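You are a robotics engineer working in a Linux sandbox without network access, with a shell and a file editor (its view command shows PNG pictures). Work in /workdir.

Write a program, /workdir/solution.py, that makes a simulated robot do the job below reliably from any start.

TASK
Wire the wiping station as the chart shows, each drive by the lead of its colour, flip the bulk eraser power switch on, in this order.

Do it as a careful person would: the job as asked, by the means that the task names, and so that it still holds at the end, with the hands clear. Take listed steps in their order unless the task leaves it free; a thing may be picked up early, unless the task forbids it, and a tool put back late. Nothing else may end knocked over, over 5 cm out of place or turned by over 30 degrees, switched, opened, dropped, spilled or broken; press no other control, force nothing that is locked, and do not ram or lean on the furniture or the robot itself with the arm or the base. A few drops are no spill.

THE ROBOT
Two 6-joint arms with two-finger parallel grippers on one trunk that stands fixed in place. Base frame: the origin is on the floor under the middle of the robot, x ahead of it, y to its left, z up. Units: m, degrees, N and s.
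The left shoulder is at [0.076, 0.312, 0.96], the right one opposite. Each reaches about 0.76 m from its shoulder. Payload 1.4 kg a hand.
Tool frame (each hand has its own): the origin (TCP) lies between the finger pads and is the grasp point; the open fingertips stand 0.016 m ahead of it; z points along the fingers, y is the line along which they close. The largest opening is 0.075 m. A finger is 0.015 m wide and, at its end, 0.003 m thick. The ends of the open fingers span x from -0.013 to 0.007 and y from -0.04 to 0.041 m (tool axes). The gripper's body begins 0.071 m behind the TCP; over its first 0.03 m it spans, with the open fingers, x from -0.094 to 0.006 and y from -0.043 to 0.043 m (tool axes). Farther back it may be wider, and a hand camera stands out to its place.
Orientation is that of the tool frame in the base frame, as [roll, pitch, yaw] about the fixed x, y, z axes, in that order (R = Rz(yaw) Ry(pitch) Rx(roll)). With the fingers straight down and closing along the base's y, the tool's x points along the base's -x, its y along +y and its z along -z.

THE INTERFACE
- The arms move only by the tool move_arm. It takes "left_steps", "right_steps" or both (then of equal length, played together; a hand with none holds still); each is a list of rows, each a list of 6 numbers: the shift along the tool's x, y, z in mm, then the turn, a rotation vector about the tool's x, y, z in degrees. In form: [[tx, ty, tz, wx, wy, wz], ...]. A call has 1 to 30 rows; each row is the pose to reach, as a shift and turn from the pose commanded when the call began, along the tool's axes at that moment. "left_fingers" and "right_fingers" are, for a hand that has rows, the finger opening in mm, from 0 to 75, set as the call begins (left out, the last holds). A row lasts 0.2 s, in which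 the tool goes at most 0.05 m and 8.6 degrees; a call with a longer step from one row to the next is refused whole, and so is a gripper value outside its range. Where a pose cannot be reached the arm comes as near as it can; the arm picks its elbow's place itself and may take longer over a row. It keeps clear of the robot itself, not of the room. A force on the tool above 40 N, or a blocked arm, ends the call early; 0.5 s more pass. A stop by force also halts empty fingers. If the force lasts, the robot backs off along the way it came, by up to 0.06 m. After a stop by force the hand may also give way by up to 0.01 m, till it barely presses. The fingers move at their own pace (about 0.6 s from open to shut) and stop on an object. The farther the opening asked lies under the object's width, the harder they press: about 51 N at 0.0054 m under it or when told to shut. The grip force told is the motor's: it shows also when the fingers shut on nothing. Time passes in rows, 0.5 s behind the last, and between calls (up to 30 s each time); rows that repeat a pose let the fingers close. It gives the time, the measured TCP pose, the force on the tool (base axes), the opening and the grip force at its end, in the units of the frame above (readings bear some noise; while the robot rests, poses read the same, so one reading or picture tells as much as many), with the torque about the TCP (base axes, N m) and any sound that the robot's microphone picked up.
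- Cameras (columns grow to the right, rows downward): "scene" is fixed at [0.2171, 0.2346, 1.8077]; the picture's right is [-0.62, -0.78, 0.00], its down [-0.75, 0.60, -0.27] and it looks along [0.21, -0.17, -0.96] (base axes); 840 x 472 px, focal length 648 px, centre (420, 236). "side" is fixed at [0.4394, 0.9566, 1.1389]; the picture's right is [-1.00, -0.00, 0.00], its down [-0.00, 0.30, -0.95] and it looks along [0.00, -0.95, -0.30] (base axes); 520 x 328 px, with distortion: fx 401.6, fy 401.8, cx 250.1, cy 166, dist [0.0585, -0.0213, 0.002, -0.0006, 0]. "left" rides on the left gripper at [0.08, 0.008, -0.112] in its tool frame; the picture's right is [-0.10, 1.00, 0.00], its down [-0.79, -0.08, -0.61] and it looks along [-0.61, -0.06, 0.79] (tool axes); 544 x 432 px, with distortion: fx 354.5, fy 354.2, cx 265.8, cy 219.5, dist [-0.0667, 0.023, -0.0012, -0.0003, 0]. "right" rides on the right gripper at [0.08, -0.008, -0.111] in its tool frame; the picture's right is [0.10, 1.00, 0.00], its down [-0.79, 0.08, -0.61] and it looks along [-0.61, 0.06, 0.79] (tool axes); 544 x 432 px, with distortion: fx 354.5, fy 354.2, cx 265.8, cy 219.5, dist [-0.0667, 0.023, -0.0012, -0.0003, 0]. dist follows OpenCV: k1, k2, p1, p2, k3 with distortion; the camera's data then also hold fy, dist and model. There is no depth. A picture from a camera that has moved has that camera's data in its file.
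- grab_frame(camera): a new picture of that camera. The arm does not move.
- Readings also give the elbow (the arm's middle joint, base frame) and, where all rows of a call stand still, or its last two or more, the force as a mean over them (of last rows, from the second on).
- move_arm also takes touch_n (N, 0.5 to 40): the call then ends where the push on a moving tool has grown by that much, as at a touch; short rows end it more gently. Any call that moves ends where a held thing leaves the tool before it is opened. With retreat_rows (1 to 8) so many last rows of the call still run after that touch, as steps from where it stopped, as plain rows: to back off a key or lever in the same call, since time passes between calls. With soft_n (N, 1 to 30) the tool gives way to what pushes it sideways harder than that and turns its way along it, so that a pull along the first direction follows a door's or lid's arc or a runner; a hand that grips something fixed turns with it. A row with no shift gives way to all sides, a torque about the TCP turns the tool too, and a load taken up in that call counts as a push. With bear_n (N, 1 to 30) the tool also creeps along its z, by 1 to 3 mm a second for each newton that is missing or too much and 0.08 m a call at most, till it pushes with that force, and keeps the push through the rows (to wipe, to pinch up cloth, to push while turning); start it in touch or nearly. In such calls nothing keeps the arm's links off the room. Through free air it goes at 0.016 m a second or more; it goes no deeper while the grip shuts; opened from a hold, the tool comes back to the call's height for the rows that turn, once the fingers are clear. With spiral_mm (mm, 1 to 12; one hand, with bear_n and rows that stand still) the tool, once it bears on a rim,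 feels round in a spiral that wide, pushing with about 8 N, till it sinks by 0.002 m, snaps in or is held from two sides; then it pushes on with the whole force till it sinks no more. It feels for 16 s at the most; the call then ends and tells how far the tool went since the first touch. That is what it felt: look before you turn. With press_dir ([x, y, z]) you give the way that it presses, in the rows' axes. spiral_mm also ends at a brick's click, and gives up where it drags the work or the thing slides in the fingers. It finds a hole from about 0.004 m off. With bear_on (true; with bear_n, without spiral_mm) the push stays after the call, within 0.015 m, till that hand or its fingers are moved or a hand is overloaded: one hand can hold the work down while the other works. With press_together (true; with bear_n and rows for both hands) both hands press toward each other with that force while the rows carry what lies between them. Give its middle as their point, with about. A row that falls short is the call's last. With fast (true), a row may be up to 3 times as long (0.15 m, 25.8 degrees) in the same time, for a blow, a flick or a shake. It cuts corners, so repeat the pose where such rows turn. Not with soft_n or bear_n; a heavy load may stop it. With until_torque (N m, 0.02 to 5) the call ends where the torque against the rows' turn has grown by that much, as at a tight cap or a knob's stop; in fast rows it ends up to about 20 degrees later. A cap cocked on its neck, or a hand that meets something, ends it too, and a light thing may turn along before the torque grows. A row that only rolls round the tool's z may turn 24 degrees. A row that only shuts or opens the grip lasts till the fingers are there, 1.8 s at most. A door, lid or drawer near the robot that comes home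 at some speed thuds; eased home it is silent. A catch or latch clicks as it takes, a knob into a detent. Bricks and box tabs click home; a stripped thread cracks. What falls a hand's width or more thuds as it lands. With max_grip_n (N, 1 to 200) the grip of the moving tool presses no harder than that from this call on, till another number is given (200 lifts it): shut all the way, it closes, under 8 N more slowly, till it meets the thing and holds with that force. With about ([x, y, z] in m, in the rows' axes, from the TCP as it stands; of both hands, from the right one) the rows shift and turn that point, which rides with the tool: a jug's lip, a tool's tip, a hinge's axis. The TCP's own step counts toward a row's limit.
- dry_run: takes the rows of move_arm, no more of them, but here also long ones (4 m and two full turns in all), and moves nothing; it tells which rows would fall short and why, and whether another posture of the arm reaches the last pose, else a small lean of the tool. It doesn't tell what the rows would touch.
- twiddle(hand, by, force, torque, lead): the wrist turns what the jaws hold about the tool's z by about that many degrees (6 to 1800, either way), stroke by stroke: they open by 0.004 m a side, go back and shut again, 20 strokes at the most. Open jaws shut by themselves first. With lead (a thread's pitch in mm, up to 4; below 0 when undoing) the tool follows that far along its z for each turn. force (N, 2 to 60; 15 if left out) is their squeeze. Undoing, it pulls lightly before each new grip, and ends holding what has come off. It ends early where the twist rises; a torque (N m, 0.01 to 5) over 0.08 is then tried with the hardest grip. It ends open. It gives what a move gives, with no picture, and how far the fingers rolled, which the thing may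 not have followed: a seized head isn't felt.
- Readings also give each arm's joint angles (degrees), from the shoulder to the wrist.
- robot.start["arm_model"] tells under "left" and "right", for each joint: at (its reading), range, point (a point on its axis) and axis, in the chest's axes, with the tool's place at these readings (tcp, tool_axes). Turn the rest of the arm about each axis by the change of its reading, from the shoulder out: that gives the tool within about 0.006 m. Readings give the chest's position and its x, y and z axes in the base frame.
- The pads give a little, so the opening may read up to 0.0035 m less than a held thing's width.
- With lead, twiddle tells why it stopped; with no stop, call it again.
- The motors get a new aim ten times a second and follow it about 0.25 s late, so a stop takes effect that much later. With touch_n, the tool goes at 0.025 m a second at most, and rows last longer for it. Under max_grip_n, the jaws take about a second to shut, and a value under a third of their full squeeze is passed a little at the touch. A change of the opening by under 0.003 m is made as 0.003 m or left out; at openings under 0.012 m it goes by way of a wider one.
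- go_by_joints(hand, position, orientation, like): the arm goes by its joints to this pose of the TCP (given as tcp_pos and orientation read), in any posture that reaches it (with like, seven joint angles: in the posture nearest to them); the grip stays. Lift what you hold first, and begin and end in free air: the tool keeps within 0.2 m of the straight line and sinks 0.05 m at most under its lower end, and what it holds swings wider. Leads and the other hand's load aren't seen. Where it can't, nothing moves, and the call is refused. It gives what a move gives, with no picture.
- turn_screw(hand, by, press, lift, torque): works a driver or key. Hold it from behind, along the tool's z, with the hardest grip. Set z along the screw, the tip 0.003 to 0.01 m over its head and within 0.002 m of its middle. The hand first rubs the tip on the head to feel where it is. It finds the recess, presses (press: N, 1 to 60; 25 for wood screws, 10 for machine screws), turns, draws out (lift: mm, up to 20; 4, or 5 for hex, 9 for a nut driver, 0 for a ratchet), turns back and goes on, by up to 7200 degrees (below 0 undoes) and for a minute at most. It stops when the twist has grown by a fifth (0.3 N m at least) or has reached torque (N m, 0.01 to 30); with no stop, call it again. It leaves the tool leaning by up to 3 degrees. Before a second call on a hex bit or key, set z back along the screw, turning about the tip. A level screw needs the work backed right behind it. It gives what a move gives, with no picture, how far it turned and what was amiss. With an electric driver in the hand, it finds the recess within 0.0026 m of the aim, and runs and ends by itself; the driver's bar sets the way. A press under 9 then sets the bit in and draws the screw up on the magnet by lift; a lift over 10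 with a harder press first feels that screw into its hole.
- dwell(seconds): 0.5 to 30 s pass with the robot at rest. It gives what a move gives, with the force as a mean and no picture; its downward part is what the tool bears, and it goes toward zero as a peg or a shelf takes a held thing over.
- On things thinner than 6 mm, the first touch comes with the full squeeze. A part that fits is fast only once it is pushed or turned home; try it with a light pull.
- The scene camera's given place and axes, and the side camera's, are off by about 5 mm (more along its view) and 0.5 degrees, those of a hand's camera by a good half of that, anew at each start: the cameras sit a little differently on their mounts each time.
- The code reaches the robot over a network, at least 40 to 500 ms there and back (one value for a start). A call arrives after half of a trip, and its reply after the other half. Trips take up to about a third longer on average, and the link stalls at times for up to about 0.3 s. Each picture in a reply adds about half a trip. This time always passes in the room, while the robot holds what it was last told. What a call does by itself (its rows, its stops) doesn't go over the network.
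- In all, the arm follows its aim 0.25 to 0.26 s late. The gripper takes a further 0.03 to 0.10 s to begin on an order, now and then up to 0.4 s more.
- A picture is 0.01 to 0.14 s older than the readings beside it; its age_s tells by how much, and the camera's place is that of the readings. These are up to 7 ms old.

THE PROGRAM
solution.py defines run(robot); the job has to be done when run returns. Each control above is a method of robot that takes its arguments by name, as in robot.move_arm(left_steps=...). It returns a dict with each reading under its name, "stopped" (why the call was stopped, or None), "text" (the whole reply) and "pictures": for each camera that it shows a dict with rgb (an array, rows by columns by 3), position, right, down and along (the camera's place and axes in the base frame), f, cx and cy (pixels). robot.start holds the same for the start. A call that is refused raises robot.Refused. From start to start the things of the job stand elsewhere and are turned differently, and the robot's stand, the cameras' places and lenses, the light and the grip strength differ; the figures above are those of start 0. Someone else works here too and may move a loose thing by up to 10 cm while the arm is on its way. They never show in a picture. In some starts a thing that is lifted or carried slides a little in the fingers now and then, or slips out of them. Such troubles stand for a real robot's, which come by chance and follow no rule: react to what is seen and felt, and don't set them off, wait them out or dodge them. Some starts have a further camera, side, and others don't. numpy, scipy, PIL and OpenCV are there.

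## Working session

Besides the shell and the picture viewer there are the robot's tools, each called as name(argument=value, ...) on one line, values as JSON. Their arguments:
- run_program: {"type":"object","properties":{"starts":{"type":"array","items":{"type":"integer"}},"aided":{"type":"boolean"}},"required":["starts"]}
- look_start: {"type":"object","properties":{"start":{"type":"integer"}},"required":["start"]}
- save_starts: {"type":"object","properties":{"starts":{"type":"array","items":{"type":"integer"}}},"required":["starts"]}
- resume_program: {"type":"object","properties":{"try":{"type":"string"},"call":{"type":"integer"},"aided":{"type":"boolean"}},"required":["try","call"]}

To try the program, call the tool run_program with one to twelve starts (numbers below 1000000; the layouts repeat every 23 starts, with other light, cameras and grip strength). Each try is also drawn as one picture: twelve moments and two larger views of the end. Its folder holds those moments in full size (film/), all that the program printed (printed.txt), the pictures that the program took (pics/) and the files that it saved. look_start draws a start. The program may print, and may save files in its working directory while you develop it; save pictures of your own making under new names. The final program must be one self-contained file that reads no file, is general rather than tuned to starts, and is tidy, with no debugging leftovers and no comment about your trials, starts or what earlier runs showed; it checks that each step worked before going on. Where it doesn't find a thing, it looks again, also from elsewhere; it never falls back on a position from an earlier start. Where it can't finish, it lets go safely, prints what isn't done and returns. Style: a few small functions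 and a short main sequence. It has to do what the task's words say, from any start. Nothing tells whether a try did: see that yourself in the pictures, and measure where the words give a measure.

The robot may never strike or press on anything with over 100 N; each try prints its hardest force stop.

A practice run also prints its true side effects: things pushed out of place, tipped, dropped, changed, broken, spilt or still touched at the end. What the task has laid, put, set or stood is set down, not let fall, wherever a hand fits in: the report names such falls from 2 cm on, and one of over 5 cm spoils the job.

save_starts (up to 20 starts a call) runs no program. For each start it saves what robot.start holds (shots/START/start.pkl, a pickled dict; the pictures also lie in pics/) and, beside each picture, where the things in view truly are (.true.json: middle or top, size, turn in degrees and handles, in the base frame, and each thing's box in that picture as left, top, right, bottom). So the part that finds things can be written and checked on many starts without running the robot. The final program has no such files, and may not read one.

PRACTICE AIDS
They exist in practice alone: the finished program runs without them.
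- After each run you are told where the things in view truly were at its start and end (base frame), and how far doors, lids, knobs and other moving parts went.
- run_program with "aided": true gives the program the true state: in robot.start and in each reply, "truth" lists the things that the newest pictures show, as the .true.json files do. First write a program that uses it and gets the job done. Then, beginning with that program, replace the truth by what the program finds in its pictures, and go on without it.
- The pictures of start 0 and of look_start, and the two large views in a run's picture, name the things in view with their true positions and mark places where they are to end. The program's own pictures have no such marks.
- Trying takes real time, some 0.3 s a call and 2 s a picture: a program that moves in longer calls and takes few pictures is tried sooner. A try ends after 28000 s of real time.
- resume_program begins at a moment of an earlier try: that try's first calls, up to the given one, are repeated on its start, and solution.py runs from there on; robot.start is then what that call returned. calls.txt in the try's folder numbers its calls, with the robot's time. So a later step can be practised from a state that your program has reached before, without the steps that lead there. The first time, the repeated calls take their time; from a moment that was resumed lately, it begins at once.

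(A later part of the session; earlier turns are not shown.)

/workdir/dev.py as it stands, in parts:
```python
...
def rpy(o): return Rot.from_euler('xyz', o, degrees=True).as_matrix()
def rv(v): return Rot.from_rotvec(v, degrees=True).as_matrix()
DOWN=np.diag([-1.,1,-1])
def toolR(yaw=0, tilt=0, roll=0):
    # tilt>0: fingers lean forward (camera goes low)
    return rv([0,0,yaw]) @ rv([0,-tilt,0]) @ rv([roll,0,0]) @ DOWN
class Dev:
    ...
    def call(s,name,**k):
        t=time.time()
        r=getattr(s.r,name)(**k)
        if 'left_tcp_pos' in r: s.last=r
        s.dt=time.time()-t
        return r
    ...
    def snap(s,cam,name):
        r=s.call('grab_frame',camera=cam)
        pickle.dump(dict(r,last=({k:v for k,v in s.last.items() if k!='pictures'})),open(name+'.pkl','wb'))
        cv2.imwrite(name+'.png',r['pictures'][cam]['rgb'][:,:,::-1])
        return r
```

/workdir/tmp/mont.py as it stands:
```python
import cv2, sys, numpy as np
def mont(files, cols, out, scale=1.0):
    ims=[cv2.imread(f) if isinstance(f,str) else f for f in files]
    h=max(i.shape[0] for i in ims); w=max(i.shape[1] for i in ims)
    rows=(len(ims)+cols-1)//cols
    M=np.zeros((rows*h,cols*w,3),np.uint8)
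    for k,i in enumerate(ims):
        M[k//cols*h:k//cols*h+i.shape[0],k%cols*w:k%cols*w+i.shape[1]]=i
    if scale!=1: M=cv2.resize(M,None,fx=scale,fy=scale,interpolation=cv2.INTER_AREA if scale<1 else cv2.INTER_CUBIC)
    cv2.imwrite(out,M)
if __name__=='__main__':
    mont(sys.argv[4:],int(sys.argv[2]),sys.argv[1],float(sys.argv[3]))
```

View /workdir/tmp/a.png

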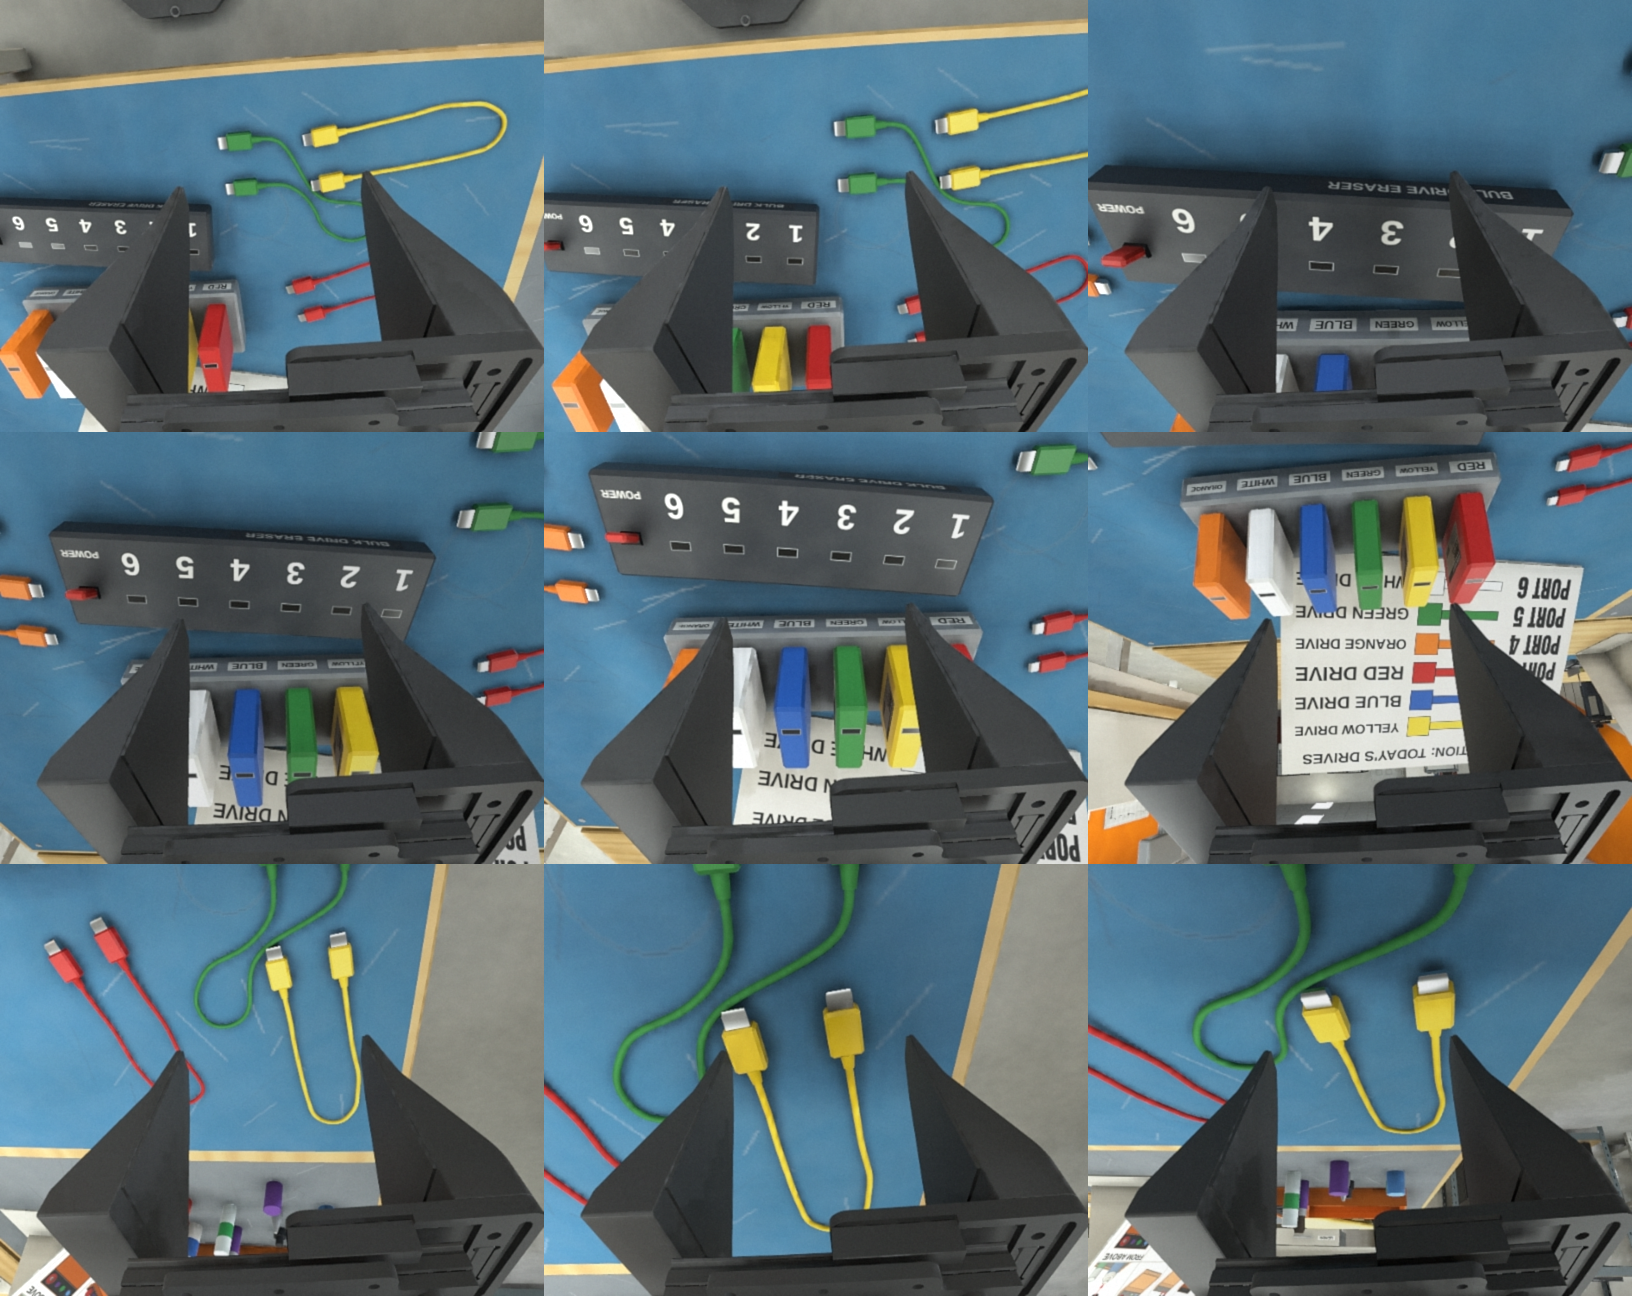

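```bash
cd /workdir; python3 -c "
import cv2,sys
sys.path.insert(0,'tmp')
from mont import mont
R='runs/003_start0/'
def c(n,x,y,w=130,h=100): return cv2.resize(cv2.imread(R+n+'.png')[y:y+h,x:x+w],None,fx=4,fy=4,interpolation=cv2.INTER_CUBIC)
mont([c('a2',0,200),c('a2',200,210),c('a4',220,260),c('a7',150,130),c('a7',240,110),c('a8',290,90),c('a5',150,90),c('a4',40,60),c('a5',290,90)],3,'tmp/a.png')
"
```

```text
(no output)
```

View /workdir/tmp/a.png

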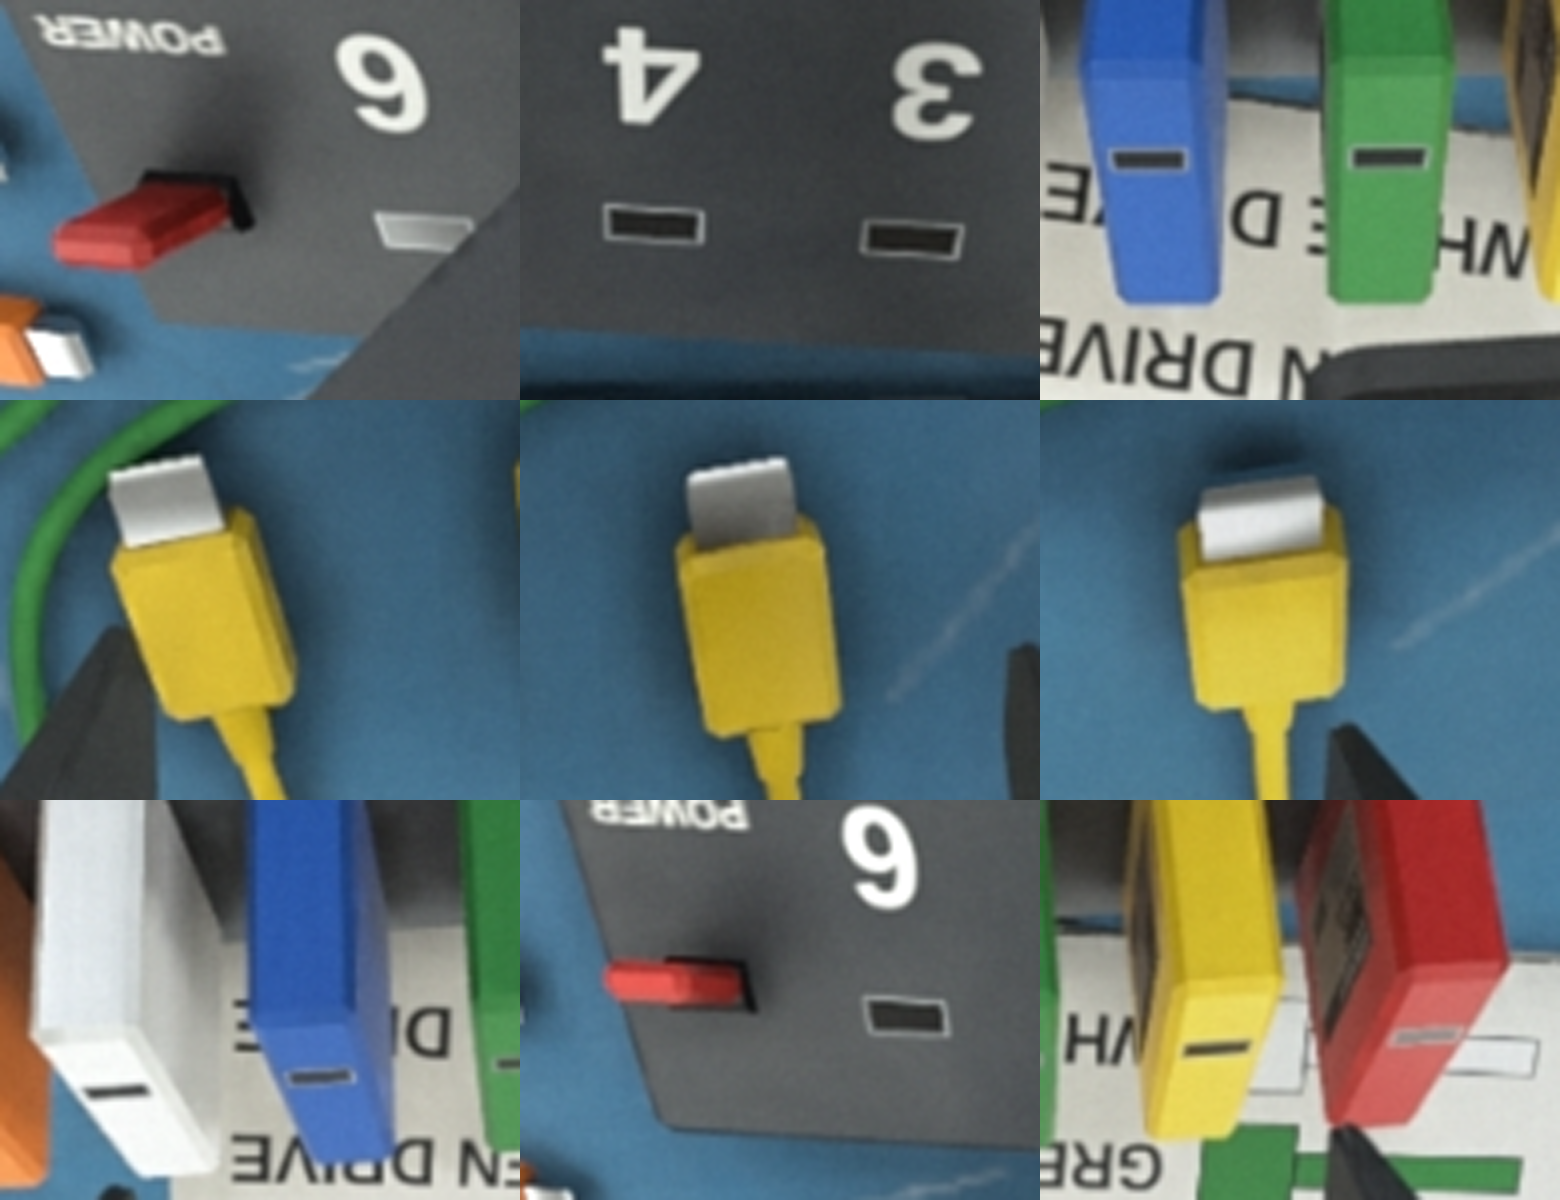

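```bash
cd /workdir; cat > kin.py <<'E'
import numpy as np, pickle
from dev import *
class Kin:
    def __init__(s,m,chest=(0,0,0.96)):
        s.at=np.array(m['at']); s.lim=np.array(m['range']); s.pt=np.array(m['point'])+chest; s.ax=np.array(m['axis'])
        s.tcp=np.array(m['tcp'])+chest; s.R=np.array(m['tool_axes']).T
        s.R=Rot.from_matrix(s.R).as_matrix()
        s.J=[0,1,3,4,5,6]
    def fk(s,q,all=False):
        R=np.eye(3); t=np.zeros(3); pts=[];axs=[]
        for j in s.J:
            a=s.ax[j]/np.linalg.norm(s.ax[j])
            pts.append(R@s.pt[j]+t); axs.append(R@a)
            Q=rv(a*(q[j]-s.at[j]))
            t=t+R@(s.pt[j]-Q@s.pt[j]); R=R@Q
        if all: return R@s.tcp+t,R@s.R,np.array(pts),np.array(axs)
        return R@s.tcp+t,R@s.R
if __name__=='__main__':
    d=pickle.load(open('shots/0/start.pkl','rb'))
    for h in ('left','right'):
        k=Kin(d['arm_model'][h])
        for q in ([0,0,0,90,90,90,0],[10,0,0,90,90,90,0],[0,0,0,90,90,100,0],[0,0,0,90,90,90,10]):
            p,R,pts,axs=k.fk(q,True); print(h,q,p); print(R.T.ravel())
            if q[0]==0 and q[5]==90 and q[6]==0: print(pts); print(axs)
    k=Kin(d['arm_model']['left'])
    for i in range(9):
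        l=pickle.load(open(f'runs/003_start0/a{i}.pkl','rb'))['last']
        p,R=k.fk(l['left_joint angles']); print((p-l['left_tcp_pos'])*1000, Rot.from_matrix(R@rpy(l['left_orientation']).T).as_rotvec(degrees=True))
E
python3 kin.py
```

```text
left [0, 0, 0, 90, 90, 90, 0] [0.281  0.3    1.0437]
[-1.      0.      0.0001  0.      1.      0.     -0.0001  0.     -1.    ]
[[0.06   0.3    0.9191]
 [0.08   0.3    0.96  ]
 [0.08   0.3    1.224 ]
 [0.325  0.2999 1.284 ]
 [0.3645 0.3    1.21  ]
 [0.325  0.3    1.1747]]
[[ 0.      0.     -1.    ]
 [-0.      1.      0.    ]
 [-0.      1.      0.    ]
 [-0.      1.      0.    ]
 [ 1.      0.     -0.0001]
 [ 0.0001 -0.      1.    ]]
left [10, 0, 0, 90, 90, 90, 0] [0.2776 0.2616 1.0437]
[-0.9848  0.1737  0.0001  0.1737  0.9848  0.     -0.0001  0.     -1.    ]
left [0, 0, 0, 90, 90, 100, 0] [0.281  0.3288 1.0462]
[-1.      0.      0.0001  0.      0.9848  0.1737 -0.0001  0.1737 -0.9848]
left [0, 0, 0, 90, 90, 90, 10] [0.2816 0.2923 1.0437]
[-0.9848 -0.1736  0.0001 -0.1736  0.9848  0.     -0.0001  0.     -1.    ]
right [0, 0, 0, 90, 90, 90, 0] [ 0.281  -0.3     1.0438]
[-1.     -0.0001 -0.0001 -0.0001  1.      0.      0.0001  0.     -1.    ]
[[ 0.06   -0.3     0.9191]
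 [ 0.08   -0.3     0.96  ]
 [ 0.08   -0.3     1.224 ]
 [ 0.325  -0.3     1.284 ]
 [ 0.3645 -0.3     1.21  ]
 [ 0.3249 -0.3     1.1747]]
[[ 0.      0.      1.    ]
 [-0.      1.      0.    ]
 [-0.      1.     -0.    ]
 [-0.      1.     -0.    ]
 [-1.     -0.     -0.0002]
 [ 0.0001  0.     -1.    ]]
right [10, 0, 0, 90, 90, 90, 0] [ 0.2777 -0.2616  1.0438]
[-0.9848 -0.1737 -0.0001 -0.1737  0.9848  0.      0.0001  0.0001 -1.    ]
right [0, 0, 0, 90, 90, 100, 0] [ 0.281  -0.3288  1.0463]
[-1.     -0.     -0.0001 -0.      0.9848 -0.1736  0.0001 -0.1736 -0.9848]
right [0, 0, 0, 90, 90, 90, 10] [ 0.2817 -0.2923  1.0438]
[-0.9848  0.1736 -0.0001  0.1736  0.9848  0.0001  0.0001  0.     -1.    ]
[ 0.2486 -0.1165  0.0908] [-0.0354 -0.0392  0.0644]
[-0.2904  0.1527 -0.6557] [ 0.0212  0.1186 -0.021 ]
[ 0.1851 -0.3193 -0.1284] [-0.0266 -0.0706 -0.0019]
[-0.0185 -0.4502 -0.2037] [-0.0333 -0.0865 -0.0915]
[ 0.1573 -0.1978  0.1804] [-0.1227 -0.0114 -0.0784]
[-0.0285  0.2288 -0.0276] [ 0.0793 -0.0287  0.0471]
[-0.375  -0.0494 -0.1387] [-0.0159  0.1082  0.0131]
[ 0.0626 -0.3594 -0.224 ] [-0.086  -0.0217 -0.0795]
[0.2001 0.0887 0.1217] [ 0.0229 -0.0848  0.0832]
```

```bash
cd /workdir; cat > kin.py <<'E'
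import numpy as np
from dev import *
BASE={'left':np.array([0.06,0.3,0.96]),'right':np.array([0.06,-0.3,0.96])}
WRIST=np.array([-0.044,0,-0.1663]); L1=0.264; L2=np.hypot(0.245,0.06); A2=np.degrees(np.arctan2(0.06,0.245)); L3=0.074
LO=np.array([-140,-88,2,-88,-88,-118.]); HI=np.array([140,118,175,88,88,118.])
def ik(h,p,R):
    w=p+R@WRIST-BASE[h]
    q1=np.degrees(np.arctan2(w[1],w[0]))
    M=rv([0,0,-q1])@R@DOWN
    ph,q6,q7=Rot.from_matrix(M).as_euler('YXZ',degrees=True)
    r=np.hypot(w[0],w[1])-0.02+L3*np.sin(np.radians(ph)); z=w[2]+L3*np.cos(np.radians(ph))
    c=(r*r+z*z-L1*L1-L2*L2)/(2*L1*L2)
    if abs(c)>1: return None
    e=np.arccos(c)
    q2=np.degrees(np.arctan2(r,z)-np.arctan2(L2*np.sin(e),L1+L2*np.cos(e)))
    q4=np.degrees(e)+A2
    return np.array([q1,q2,q4,ph-q2-q4+180,q6,q7])
def margin(h,p,R):
    q=ik(h,np.array(p),R)
    if q is None: return -99
    return min((q-LO).min(),(HI-q).min(),q[2]-A2)
def canon(h,J):
    J=np.array(J)[[0,1,3,4,5,6]]-[0,0,0,0,90,0]
    return J*([-1,1,1,1,1,1] if h=='left' else [1,1,1,1,-1,-1])
def fk(h,q):
    R1=rv([0,0,q[0]]); a=q[1]; b=a+q[2]-90; c=b+q[3]-90
    w=np.array([0.02,0,0])+rv([0,a,0])@[0,0,L1]+rv([0,b,0])@[0.245,0,0.06]+rv([0,c,0])@[0,0,-L3]
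    R=R1@rv([0,c,0])@rv([q[4],0,0])@rv([0,0,q[5]])@DOWN
    return BASE[h]+R1@w-R@WRIST,R
def graspR(heading,lean,roll=0):
    # heading: direction of the plug's tip (deg); tool x along it, fingers leaning toward it
    return rv([0,0,heading-180])@rv([roll,0,0])@rv([0,lean,0])@DOWN
if __name__=='__main__':
    import pickle
    for i in range(9):
        l=pickle.load(open(f'runs/003_start0/a{i}.pkl','rb'))['last']
        p=np.array(l['left_tcp_pos']);R=rpy(l['left_orientation'])
        print(ik('left',p,R),canon('left',l['left_joint angles']),(fk('left',ik('left',p,R))[0]-p).round(5))
    for hd in (-180,-135,-110,-90,-70,-45,0,45,90,135):
        print('heading',hd)
        for y in (0.35,0.27,0.2):
            print('  ',y,[int(margin('left',[x,y,0.755],graspR(hd,35))) for x in np.arange(0.34,0.7,0.03)])
    for a in (45,55):
        for x,z in ((0.42,0.79),(0.54,0.85),(0.54,0.9)):
            print(a,x,[int(margin('left',[x,y,z],toolR(0,a))) for y in (0.15,0.1,0.05,0,-0.05,-0.1)], ik('left',np.array([x,0,z]),toolR(0,a)))
E
python3 kin.py
```

```text
[-9.4191 25.0814 79.0681 86.8009 -1.1631  8.5594] [-9.4 25.1 79.  86.8 -1.2  8.6] [0. 0. 0.]
[-17.8139  42.0468  64.9958  87.5402  -3.9929  16.8366] [-17.8  42.1  65.1  87.5  -4.   16.8] [0. 0. 0.]
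[-30.4775  53.1982  67.3953  60.4862  -1.9116  30.4777] [-30.5  53.2  67.4  60.4  -1.9  30.5] [-0.  0.  0.]
[-30.5448  50.756   53.3713  74.4689   0.3866  31.3352] [-30.6  50.7  53.5  74.3   0.4  31.3] [-0.  0. -0.]
[-28.9219  62.7326  27.8821  86.9601   0.607   30.2944] [-28.9  62.7  27.9  86.9   0.5  30.2] [0. 0. 0.]
[-35.99    21.3107  93.0877  35.08    20.9026  29.6895] [-36.   21.3  93.1  35.1  21.   29.7] [-0.  0. -0.]
[ 1.9948 17.6779 99.4129 58.6045  1.4139 86.0897] [ 2.  17.7 99.4 58.7  1.4 86.1] [-0. -0. -0.]
[  5.2152  30.453  113.4058  39.359   -0.2137  86.6676] [  5.2  30.5 113.4  39.3  -0.3  86.6] [0. 0. 0.]
[ -8.8067  32.1231 110.9015  39.1216  26.4699  98.2112] [ -8.8  32.1 110.9  39.1  26.5  98.3] [ 0.  0. -0.]
heading -180
   0.35 [14, 6, -3, -99, -99, -99, -99, -99, -99, -99, -99, -99]
   0.27 [14, 7, -2, -99, -99, -99, -99, -99, -99, -99, -99, -99]
   0.2 [12, 4, -6, -99, -99, -99, -99, -99, -99, -99, -99, -99]
heading -135
   0.35 [19, 13, 6, -3, -99, -99, -99, -99, -99, -99, -99, -99]
   0.27 [27, 21, 15, 6, -8, -99, -99, -99, -99, -99, -99, -99]
   0.2 [32, 26, 20, 12, 0, -99, -99, -99, -99, -99, -99, -99]
heading -110
   0.35 [31, 27, 22, 16, 9, -99, -99, -99, -99, -99, -99, -99]
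   0.27 [42, 38, 33, 28, 21, 13, -99, -99, -99, -99, -99, -99]
   0.2 [52, 47, 42, 36, 30, 22, 11, -99, -99, -99, -99, -99]
heading -90
   0.35 [45, 42, 39, 35, 30, 25, 17, -99, -99, -99, -99, -99]
   0.27 [51, 49, 48, 46, 44, 39, 32, 24, -99, -99, -99, -99]
   0.2 [35, 35, 34, 33, 33, 33, 32, 32, 24, -99, -99, -99]
heading -70
   0.35 [47, 43, 40, 37, 35, 33, 31, 29, 28, 11, -99, -99]
   0.27 [30, 27, 25, 23, 21, 20, 19, 18, 17, 16, 9, -99]
   0.2 [10, 9, 9, 8, 8, 8, 7, 7, 7, 7, 6, -99]
heading -45
   0.35 [18, 13, 9, 6, 3, 1, 0, -1, -3, -4, -5, -6]
   0.27 [-3, -5, -7, -9, -10, -11, -12, -13, -14, -14, -15, -15]
   0.2 [-24, -24, -24, -24, -23, -23, -23, -23, -23, -23, -23, -23]
heading 0
   0.35 [-46, -49, -50, -52, -53, -54, -54, -55, -55, -56, -56, -57]
   0.27 [-52, -54, -55, -56, -56, -57, -57, -58, -58, -58, -58, -59]
   0.2 [-33, -37, -40, -43, -45, -46, -48, -49, -50, -50, -51, -52]
heading 45
   0.35 [-9, -11, -12, -13, -14, -15, -15, -16, -16, -17, -17, -17]
   0.27 [13, 9, 5, 2, 0, -1, -3, -4, -6, -7, -8, -8]
   0.2 [29, 23, 19, 15, 12, 9, 7, 5, 3, 1, 0, -1]
heading 90
   0.35 [47, 45, 44, 43, 41, 41, 35, 27, 8, -99, -99, -99]
   0.27 [48, 45, 42, 38, 34, 28, 21, 9, -99, -99, -99, -99]
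   0.2 [36, 33, 30, 26, 21, 14, -99, -99, -99, -99, -99, -99]
heading 135
   0.35 [28, 23, 16, 8, -4, -99, -99, -99, -99, -99, -99, -99]
   0.27 [21, 16, 9, 0, -99, -99, -99, -99, -99, -99, -99, -99]
   0.2 [14, 7, -1, -99, -99, -99, -99, -99, -99, -99, -99, -99]
45 0.42 [37, 45, 54, 56, 54, 52] [-47.6434  37.0159 109.3403  -0.326   31.502   37.7958]
45 0.54 [70, 69, 65, 62, 47, 19] [-37.32    46.4596  77.0517  17.9948  25.3848  28.3274]
45 0.54 [73, 69, 65, 57, 39, -99] [-37.32    43.2023  71.024   27.2798  25.3848  28.3274]
55 0.42 [30, 37, 47, 48, 46, 43] [-50.3059  37.1157 117.0676 -16.5526  39.0729  34.6453]
55 0.54 [59, 65, 60, 56, 53, 44] [-39.1105  42.9715  89.7565  -0.6646  31.1135  25.    ]
55 0.54 [63, 65, 60, 56, 53, 37] [-39.1105  38.2895  85.4555   8.3184  31.1135  25.    ]
```

```bash
cd /workdir; cat > dev2.py <<'E'
from kin import *
def rvec(R): return Rot.from_matrix(R).as_rotvec(degrees=True)
class Arm:
    def __init__(s,d,h):
        s.d=d; s.h=h; s.cp,s.cR=d.pose(h)
    def pose(s): return s.d.pose(s.h)
    def play(s,poses,fingers=None,quiet=False,**k):
        rows=[list(map(float,np.r_[s.cR.T@(p-s.cp)*1000,rvec(s.cR.T@R)])) for p,R in poses]
        k[s.h+'_steps']=rows
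        if fingers is not None: k[s.h+'_fingers']=fingers
        r=s.d.call('move_arm',**k)
        s.cp,s.cR=poses[-1]
        q,Q=s.pose(); h=s.h
        if not quiet: print(f"{h} t={r['t']} p={q} m-c={((q-s.cp)*1000).round(1)} rot={rvec(Q@s.cR.T).round(1)} F={r[h+'_ft_force']} w={r[h+'_grip_width']} dJ={(canon(h,r[h+'_joint angles'])-(ik(h,s.cp,s.cR) if ik(h,s.cp,s.cR) is not None else 0)).round(1)} stop={r['stopped']}")
        if r['stopped'] or 'bear_n' in k: 
            print('   ',[l for l in r['text'].split('\n') if not l.startswith(('left_','right_','chest','t:'))]); s.cp,s.cR=q,Q
        return r
    def line(s,p,R,step=40,turn=8,frm=None):
        p0,R0=frm or (s.cp,s.cR); p=np.array(p,float)
        w=rvec(R0.T@R); n=int(max(1,np.ceil(np.linalg.norm(p-p0)*1000/step),np.ceil(np.linalg.norm(w)/turn)))
        return [(p0+(p-p0)*(i+1)/n,R0@rv(w*(i+1)/n)) for i in range(n)]
    def go(s,p,R=None,fingers=None,step=40,turn=8,hold=0,**k):
        R=s.cR if R is None else R
        L=s.line(p,R,step,turn); L+=[L[-1]]*hold
        while L:
            r=s.play(L[:30],fingers,**k); L=L[30:]
        return r
def undist(pic):
    K=np.array([[pic['f'],0,pic['cx']],[0,pic.get('fy',pic['f']),pic['cy']],[0,0,1]])
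    return cv2.undistort(pic['rgb'],K,np.array(pic.get('dist',np.zeros(5)))),K
def camR(pic): return np.array([pic['right'],pic['down'],pic['along']]).T
def plugs(r,name): return [t for t in (r['truth']['things'] if isinstance(r['truth'],dict) else r['truth']) if t['name']==name+' drive plug']
E
cat > solution.py <<'E'
import sys, os
sys.path.insert(0,'/workdir')
from dev2 import *
def find(pic,guess):
    im,K=undist(pic); hsv=cv2.cvtColor(im,cv2.COLOR_RGB2HSV)
    m=((hsv[...,0]>45)&(hsv[...,0]<80)&(hsv[...,1]>80)).astype(np.uint8)
    m=cv2.morphologyEx(m,cv2.MORPH_OPEN,np.ones((17,17),np.uint8))
    n,l,st,c=cv2.connectedComponentsWithStats(m); out=[]
    for u in c[1:]:
        ray=camR(pic)@np.linalg.inv(K)@np.r_[u,1]; out.append(pic['position']+ray*(0.748-pic['position'][2])/ray[2])
    print('found',out)
    return min(out,key=lambda p:np.linalg.norm(p-guess))
def run(robot):
    d=Dev(robot); L=Arm(d,'left'); Rr=Arm(d,'right')
    Rr.go([0.30,-0.30,1.0],toolR(0,0))
    L.go([0.40,0.10,0.90],toolR(0,52),hold=1)
    p0=L.cp.copy()
    for ax in range(3):
        for k in (2,4,6,8,6,4,2,0,-2,0):
            L.go(p0+np.eye(3)[ax]*k/1000)
    L.go(p0,hold=8)
    g=np.array([0.458,0.29,0.745])
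    R=graspR(-90,35)
    L.go([0.46,0.29,0.90],R,fingers=36)
    L.go(g+[0,0,0.05],R); r=d.snap('left','g0'); print(plugs(r,'green'))
    c=find(r['pictures']['left'],g)
    tip=R@[0,0,0.012]
    q,Q=L.pose()
    L.go(L.cp+np.r_[(c-tip-q)[:2],-0.025]); r=d.snap('left','g1')
    c=find(r['pictures']['left'],g); q,Q=L.pose()
    L.go(L.cp+np.r_[(c-tip-q)[:2],-0.04],touch_n=6,step=10); d.snap('left','g2'); d.snap('side','s2')
    L.go(L.cp,fingers=0,hold=3); r=d.snap('left','g3'); print(plugs(r,'green'))
    L.go(L.cp+[0,0,0.1]); r=d.snap('left','g4'); print(plugs(r,'green')); d.snap('side','s4'); d.snap('scene','c4')
    L.go([0.50,0.2,0.89],toolR(0,55)); r=d.snap('left','g5'); print(plugs(r,'green')); d.snap('side','s5'); d.snap('scene','c5')
    L.go([0.54,0.09,0.87]); r=d.snap('left','g6'); print(plugs(r,'green')); d.snap('side','s6'); d.snap('scene','c6')
    L.go([0.42,0.02,0.87]); L.go([0.42,0.02,0.81]); r=d.snap('left','g7'); print(plugs(r,'green')); d.snap('side','s7'); d.snap('scene','c7')
E
```

```text
(no output)
```

run_program(starts=[4], aided=true)

```text
start 4: the program ran to its end; ended at 50 s after 60 calls; force stops 0; side effects: wiping green lead a is still touched; picture: runs/004_start4/film.png
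truly, at the start (base frame, m): red drive lead middle [0.599, 0.374, 0.743]; red drive plug middle [0.564, 0.275, 0.745], turned 174.0 degrees; red drive plug middle [0.614, 0.27, 0.745], turned 174.0 degrees; yellow drive lead middle [0.393, 0.376, 0.743]; yellow drive plug middle [0.361, 0.275, 0.745], turned 176.0 degrees; yellow drive plug middle [0.411, 0.272, 0.745], turned 176.0 degrees; green drive lead middle [0.481, 0.391, 0.743]; green drive plug middle [0.458, 0.288, 0.745], turned -180.0 degrees; green drive plug middle [0.508, 0.289, 0.745], turned -180.0 degrees; blue drive lead middle [0.607, -0.291, 0.743]; blue drive plug middle [0.578, -0.19, 0.745], turned 3.0 degrees; blue drive plug middle [0.628, -0.188, 0.745], turned 3.0 degrees; white drive lead middle [0.35, -0.23, 0.743]; white drive plug middle [0.343, -0.125, 0.745], turned -10.0 degrees; white drive plug middle [0.393, -0.134, 0.745], turned -10.0 degrees; orange drive lead middle [0.514, -0.268, 0.743]
truly, at the end (base frame, m): red drive lead middle [0.599, 0.374, 0.743]; red drive plug middle [0.564, 0.275, 0.745], turned 174.0 degrees; red drive plug middle [0.614, 0.27, 0.745], turned 174.0 degrees; yellow drive lead middle [0.393, 0.376, 0.743]; yellow drive plug middle [0.361, 0.275, 0.745], turned 176.0 degrees; yellow drive plug middle [0.411, 0.272, 0.745], turned 176.0 degrees; green drive lead middle [0.53, 0.1, 0.822]; green drive plug middle [0.431, 0.018, 0.799], turned 91.0 degrees; green drive plug middle [0.68, 0.127, 0.753], turned -95.0 degrees; blue drive lead middle [0.607, -0.291, 0.743]; blue drive plug middle [0.578, -0.19, 0.745], turned 3.0 degrees; blue drive plug middle [0.628, -0.188, 0.745], turned 3.0 degrees; white drive lead middle [0.35, -0.23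, 0.743]; white drive plug middle [0.343, -0.125, 0.745], turned -10.0 degrees; white drive plug middle [0.393, -0.134, 0.745], turned -10.0 degrees; orange drive lead middle [0.514, -0.268, 0.743]
as was asked; the commanded pose now lies on the row's line, as far along as the tool got"]
left t=40.0 p=[0.462  0.2925 0.7579] m-c=[ 3.7  0.5 -0.3] rot=[ 0.2 -1.   0.4] F=[4.6, 2.4, 0.2] w=0.0161 dJ=[ 0.  -0.2  0.2 -1.3 -0.2  0.5] stop=None
[{'name': 'green drive plug', 'centre': [0.464, 0.289, 0.745], 'size': [0.017, 0.01, 0.043], 'yaw': -177.0, 'tilt': 90, 'foot_top_z': [0.74, 0.75]}, {'name': 'green drive plug', 'centre': [0.508, 0.289, 0.745], 'size': [0.017, 0.01, 0.043], 'yaw': -180.0, 'tilt': 90, 'foot_top_z': [0.74, 0.75]}]
left t=41.3 p=[0.4596 0.2932 0.8472] m-c=[  1.3   1.2 -11. ] rot=[ 1.4 -1.3  0.1] F=[-0.5, 0.5, -2.8] w=0.0161 dJ=[-0.1 -0.2  2.3 -4.   0.8  0.6] stop=None
[{'name': 'green drive plug', 'centre': [0.46, 0.29, 0.834], 'size': [0.017, 0.01, 0.043], 'yaw': -178.0, 'tilt': 89, 'foot_top_z': [0.829, 0.839]}, {'name': 'green drive plug', 'centre': [0.508, 0.289, 0.746], 'size': [0.017, 0.01, 0.043], 'yaw': -178.0, 'tilt': 90, 'foot_top_z': [0.74, 0.753]}]
left t=45.4 p=[0.4944 0.1994 0.8719] m-c=[ -5.6  -0.6 -18.1] rot=[0.8 3.  0.8] F=[5.1, -1.2, -1.9] w=0.0161 dJ=[-0.5  2.2 -0.4  1.4  1.   1. ] stop=None
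[{'name': 'green drive plug', 'centre': [0.506, 0.201, 0.87], 'size': [0.017, 0.01, 0.043], 'yaw': 93.0, 'tilt': 2, 'foot_top_z': [0.848, 0.892]}, {'name': 'green drive plug', 'centre': [0.521, 0.247, 0.757], 'size': [0.017, 0.01, 0.043], 'yaw': 142.0, 'tilt': 52, 'foot_top_z': [0.737, 0.778]}]
left t=46.9 p=[0.5422 0.0856 0.8691] m-c=[ 2.2 -4.4 -0.9] rot=[ 1.  -1.6 -1.3] F=[-4.4, 1.9, 0.7] w=0.0161 dJ=[-0.6  0.6  0.6 -2.9  0.4 -2. ] stop=None
[{'name': 'green drive plug', 'centre': [0.551, 0.085, 0.866], 'size': [0.017, 0.01, 0.043], 'yaw': 90.0, 'tilt': 4, 'foot_top_z': [0.844, 0.888]}, {'name': 'green drive plug', 'centre': [0.528, 0.229, 0.752], 'size': [0.017, 0.01, 0.043], 'yaw': -137.0, 'tilt': 66, 'foot_top_z': [0.736, 0.767]}]
left t=48.6 p=[0.4234 0.0144 0.854 ] m-c=[  3.4  -5.6 -16. ] rot=[ 1.8 -0.1 -1.8] F=[3.2, -4.3, -2.4] w=0.0161 dJ=[-0.2  3.5 -0.6 -3.  -0.1 -2.4] stop=None
left t=49.6 p=[0.4179 0.0234 0.7993] m-c=[ -2.1   3.4 -10.7] rot=[ 3.3  0.9 -0.5] F=[-0.7, 0.0, 1.4] w=0.0161 dJ=[-0.3  2.  -1.1  1.1  1.1 -1.5] stop=None
[{'name': 'green drive plug', 'centre': [0.428, 0.021, 0.796], 'size': [0.017, 0.01, 0.043], 'yaw': 91.0, 'tilt': 1, 'foot_top_z': [0.775, 0.818]}, {'name': 'green drive plug', 'centre': [0.68, 0.127, 0.753], 'size': [0.017, 0.01, 0.043], 'yaw': -95.0, 'tilt': 56, 'foot_top_z': [0.737, 0.769]}]
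```

```bash
cd /workdir; R=runs/004_start4; head -44 $R/printed.txt | grep -v name | cut -c1-190; python3 tmp/mont.py tmp/a.png 3 1 $R/g{1,3,4,5,6,7}.png $R/s{2,6,7}.png;  python3 tmp/mont.py tmp/b.png 2 1 $R/c{4,5,6,7}.png
```

```text
right t=1.8 p=[ 0.2977 -0.2993  0.9991] m-c=[-2.3  0.7 -0.9] rot=[-0.2  1.1 -1.9] F=[2.1, -0.1, 0.2] w=0.0749 dJ=[ 0.   0.4 -0.   0.7 -0.2 -1.8] stop=None
left t=4.8 p=[0.3923 0.1051 0.8935] m-c=[-7.7  5.1 -6.5] rot=[ 1.   1.8 -0.9] F=[-3.2, 3.2, 0.2] w=0.0749 dJ=[ 0.2 -0.6  1.1  1.2 -1.  -0.5] stop=None
left t=5.5 p=[0.3947 0.1043 0.896 ] m-c=[-7.3  4.3 -4. ] rot=[ 0.7  1.2 -0.5] F=[-3.6, 3.1, -0.2] w=0.0749 dJ=[ 0.  -0.9  1.2  0.9 -0.6 -0.3] stop=None
left t=6.3 p=[0.3978 0.1033 0.8977] m-c=[-6.2  3.3 -2.3] rot=[ 0.5  0.9 -0.5] F=[-3.2, 3.5, -0.5] w=0.0749 dJ=[-0.1 -0.9  0.8  1.  -0.4 -0.2] stop=None
left t=7.1 p=[0.3979 0.1035 0.8969] m-c=[-8.1  3.5 -3.1] rot=[ 0.6  1.  -0.4] F=[-3.2, 2.8, 0.6] w=0.0749 dJ=[-0.2 -1.   1.2  1.1 -0.2  0. ] stop=None
left t=7.8 p=[0.4004 0.1023 0.8983] m-c=[-7.6  2.3 -1.7] rot=[ 0.4  0.8 -0.3] F=[-3.7, 3.1, 0.9] w=0.0749 dJ=[-0.4 -1.1  1.   1.1 -0.1  0.2] stop=None
left t=8.6 p=[0.4004 0.1019 0.898 ] m-c=[-5.6  1.9 -2. ] rot=[ 0.4  0.8 -0.3] F=[-2.3, 2.8, 0.7] w=0.0749 dJ=[-0.1 -0.7  0.6  1.1 -0.2  0. ] stop=None
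left t=9.4 p=[0.4003 0.1017 0.8982] m-c=[-3.7  1.7 -1.8] rot=[ 0.4  0.8 -0.4] F=[-1.2, 1.8, 0.3] w=0.0749 dJ=[ 0.  -0.4  0.2  1.  -0.4 -0.2] stop=None
left t=10.2 p=[0.3998 0.1006 0.8982] m-c=[-2.2  0.6 -1.8] rot=[ 0.4  0.8 -0.5] F=[0.0, 1.1, 0.8] w=0.0749 dJ=[ 0.  -0.1  0.   0.8 -0.6 -0.3] stop=None
left t=10.9 p=[0.3996 0.1004 0.8982] m-c=[-0.4  0.4 -1.8] rot=[ 0.4  0.8 -0.4] F=[1.2, -0.2, 0.4] w=0.0749 dJ=[ 0.3  0.2 -0.3  0.7 -0.6 -0.3] stop=None
left t=11.7 p=[0.3989 0.0997 0.8985] m-c=[ 0.9 -0.3 -1.5] rot=[ 0.3  0.7 -0.4] F=[2.5, -0.3, -0.3] w=0.0749 dJ=[ 0.3  0.5 -0.6  0.6 -0.6 -0.4] stop=None
left t=12.5 p=[0.399  0.0998 0.8985] m-c=[-1.  -0.2 -1.5] rot=[ 0.3  0.7 -0.4] F=[0.7, -0.9, -0.3] w=0.0749 dJ=[ 0.1  0.2 -0.3  0.7 -0.4 -0.1] stop=None
left t=13.2 p=[0.3994 0.1009 0.8985] m-c=[-0.6 -1.1 -1.5] rot=[ 0.3  0.7 -0.3] F=[3.0, -2.0, 1.2] w=0.0749 dJ=[-0.1  0.5 -0.6  0.9 -0.2 -0. ] stop=None
left t=14.0 p=[0.399  0.102  0.8973] m-c=[-1.  -2.  -2.7] rot=[ 0.4  0.8 -0.2] F=[2.5, -2.2, 0.1] w=0.0749 dJ=[-0.3  0.8 -0.8  1.  -0.   0.2] stop=None
left t=14.8 p=[0.3983 0.1035 0.8961] m-c=[-1.7 -2.5 -3.9] rot=[ 0.6  1.  -0.1] F=[1.4, -4.4, -0.9] w=0.0749 dJ=[-0.5  1.1 -0.9  1.2  0.2  0.5] stop=None
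left t=15.6 p=[0.3985 0.1054 0.8952] m-c=[-1.5 -2.6 -4.8] rot=[0.7 1.  0.1] F=[3.0, -4.5, -0.8] w=0.0749 dJ=[-0.5  1.2 -0.9  1.2  0.4  0.6] stop=None
left t=16.3 p=[0.3981 0.1059 0.8948] m-c=[-1.9 -0.1 -5.2] rot=[0.8 1.1 0. ] F=[1.4, -3.4, -0.7] w=0.0749 dJ=[-0.2  1.  -0.5  1.   0.2  0.4] stop=None
left t=17.1 p=[0.3977 0.1053 0.8946] m-c=[-2.3  1.3 -5.4] rot=[0.8 1.1 0. ] F=[1.1, -1.2, -0.8] w=0.0749 dJ=[ 0.   0.7 -0.2  0.8 -0.   0.1] stop=None
left t=17.9 p=[0.3972 0.1046 0.8945] m-c=[-2.8  2.6 -5.5] rot=[ 0.8  1.1 -0.2] F=[1.1, -0.6, -1.4] w=0.0749 dJ=[ 0.1  0.4  0.2  0.7 -0.2 -0.1] stop=None
left t=18.6 p=[0.397  0.1041 0.8945] m-c=[-3.   4.1 -5.5] rot=[ 0.8  1.1 -0.2] F=[0.1, 1.7, -1.5] w=0.0749 dJ=[ 0.3  0.1  0.5  0.5 -0.4 -0.3] stop=None
left t=19.4 p=[0.3968 0.1028 0.8947] m-c=[-3.2  4.8 -5.3] rot=[ 0.7  1.1 -0.3] F=[-0.6, 2.4, -1.2] w=0.0749 dJ=[ 0.5 -0.1  0.8  0.3 -0.6 -0.5] stop=None
left t=20.2 p=[0.3966 0.1023 0.8948] m-c=[-3.4  2.3 -5.2] rot=[ 0.6  1.  -0.3] F=[-0.4, 1.2, -1.0] w=0.0749 dJ=[ 0.1  0.1  0.5  0.5 -0.4 -0.1] stop=None
left t=21.0 p=[0.3967 0.1023 0.8949] m-c=[-3.3  2.3 -7.1] rot=[ 0.6  1.  -0.3] F=[-1.2, 1.4, -2.1] w=0.0749 dJ=[ 0.1  0.4  0.7 -0.  -0.4 -0.1] stop=None
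left t=21.7 p=[0.3969 0.1025 0.8951] m-c=[-3.1  2.5 -8.9] rot=[ 0.6  1.  -0.2] F=[-0.3, 1.5, -2.3] w=0.0749 dJ=[ 0.1  0.6  0.9 -0.5 -0.4 -0.2] stop=None
left t=22.5 p=[0.3975 0.1013 0.897 ] m-c=[-2.5  1.3 -9. ] rot=[ 0.5  0.9 -0.4] F=[0.4, 0.7, -3.6] w=0.0749 dJ=[ 0.1  0.9  0.8 -0.7 -0.4 -0.1] stop=None
left t=23.3 p=[0.3972 0.102  0.897 ] m-c=[ -2.8   2.  -11. ] rot=[ 0.7  1.1 -0.3] F=[0.7, 2.2, -3.0] w=0.0749 dJ=[ 0.1  1.1  0.9 -0.8 -0.4 -0.2] stop=None
left t=24.0 p=[0.3971 0.1019 0.897 ] m-c=[-2.9  1.9 -9. ] rot=[ 0.7  1.1 -0.3] F=[0.9, 0.9, -1.8] w=0.0749 dJ=[ 0.1  0.9  0.7 -0.3 -0.4 -0.1] stop=None
left t=24.8 p=[0.3971 0.1017 0.897 ] m-c=[-2.9  1.7 -7. ] rot=[ 0.7  1.1 -0.3] F=[0.5, 0.8, -1.6] w=0.0749 dJ=[ 0.1  0.6  0.4  0.2 -0.4 -0.1] stop=None
left t=25.6 p=[0.3971 0.1016 0.897 ] m-c=[-2.9  1.6 -5. ] rot=[ 0.7  1.1 -0.3] F=[0.3, 0.0, -1.2] w=0.0749 dJ=[ 0.1  0.4  0.1  0.7 -0.4 -0.1] stop=None
left t=26.4 p=[0.3971 0.1016 0.897 ] m-c=[-2.9  1.6 -3. ] rot=[ 0.7  1.1 -0.3] F=[-0.4, 1.3, -0.2] w=0.0749 dJ=[ 0.1  0.1 -0.1  1.2 -0.4 -0.1] stop=None
left t=27.1 p=[0.3981 0.1012 0.8975] m-c=[-1.9  1.2 -0.5] rot=[ 0.4  0.9 -0.4] F=[-0.2, -0.5, 1.9] w=0.0749 dJ=[ 0.1 -0.1 -0.4  1.3 -0.4 -0.1] stop=None
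left t=27.9 p=[0.3984 0.1014 0.8976] m-c=[-1.6  1.4 -2.4] rot=[ 0.4  0.8 -0.3] F=[1.4, 0.6, 0.0] w=0.0749 dJ=[ 0.1  0.1 -0.1  0.8 -0.4 -0.1] stop=None
left t=30.3 p=[0.3984 0.1014 0.8977] m-c=[-1.6  1.4 -2.3] rot=[ 0.4  0.8 -0.3] F=[-0.8, -0.3, -0.3] w=0.0749 dJ=[ 0.1  0.1 -0.1  0.8 -0.4 -0.1] stop=None
left t=33.9 p=[0.4584 0.2936 0.9006] m-c=[-1.6  3.6  0.6] rot=[ 1.7 -1.3 -0.9] F=[-5.4, -1.6, 0.2] w=0.0359 dJ=[ 0.1 -1.1  0.8 -0.9  1.4 -1. ] stop=None
left t=35.1 p=[0.4539 0.2909 0.8019] m-c=[-4.1  0.9  6.9] rot=[ 0.6  0.2 -0.7] F=[0.0, -0.2, 0.6] w=0.0359 dJ=[ 0.  -1.3  0.5  1.3  0.8 -0.6] stop=None
found [array([0.4559, 0.2871, 0.748 ]), array([0.5059, 0.2861, 0.748 ])]
left t=36.0 p=[0.4526 0.2913 0.7724] m-c=[-7.4 -1.8  2.4] rot=[ 0.3  1.1 -0.5] F=[-5.3, -2.7, 0.8] w=0.0359 dJ=[-0.2 -0.9  1.2  1.   0.7 -0.3] stop=None
found [array([0.4558, 0.2886, 0.748 ]), array([0.506 , 0.2878, 0.748 ])]
left t=38.2 p=[0.4583 0.292  0.7582] m-c=[-4.9 -5.2 28.2] rot=[-1.8  1.  -0.1] F=[3.7, 2.8, -0.2] w=0.0359 dJ=[-0.1 -3.9  1.3  4.1 -1.4 -0.3] stop=stopped in row 5 (left hand): the force on 
    ["left joints allow a turn about the tool's z of: [190.0, -40.0]", "stopped in row 5 (left hand): the force on the tool changed by as much as was asked; the commanded pose now lies on th
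left t=40.0 p=[0.462  0.2925 0.7579] m-c=[ 3.7  0.5 -0.3] rot=[ 0.2 -1.   0.4] F=[4.6, 2.4, 0.2] w=0.0161 dJ=[ 0.  -0.2  0.2 -1.3 -0.2  0.5] stop=None
left t=41.3 p=[0.4596 0.2932 0.8472] m-c=[  1.3   1.2 -11. ] rot=[ 1.4 -1.3  0.1] F=[-0.5, 0.5, -2.8] w=0.0161 dJ=[-0.1 -0.2  2.3 -4.   0.8  0.6] stop=None
```

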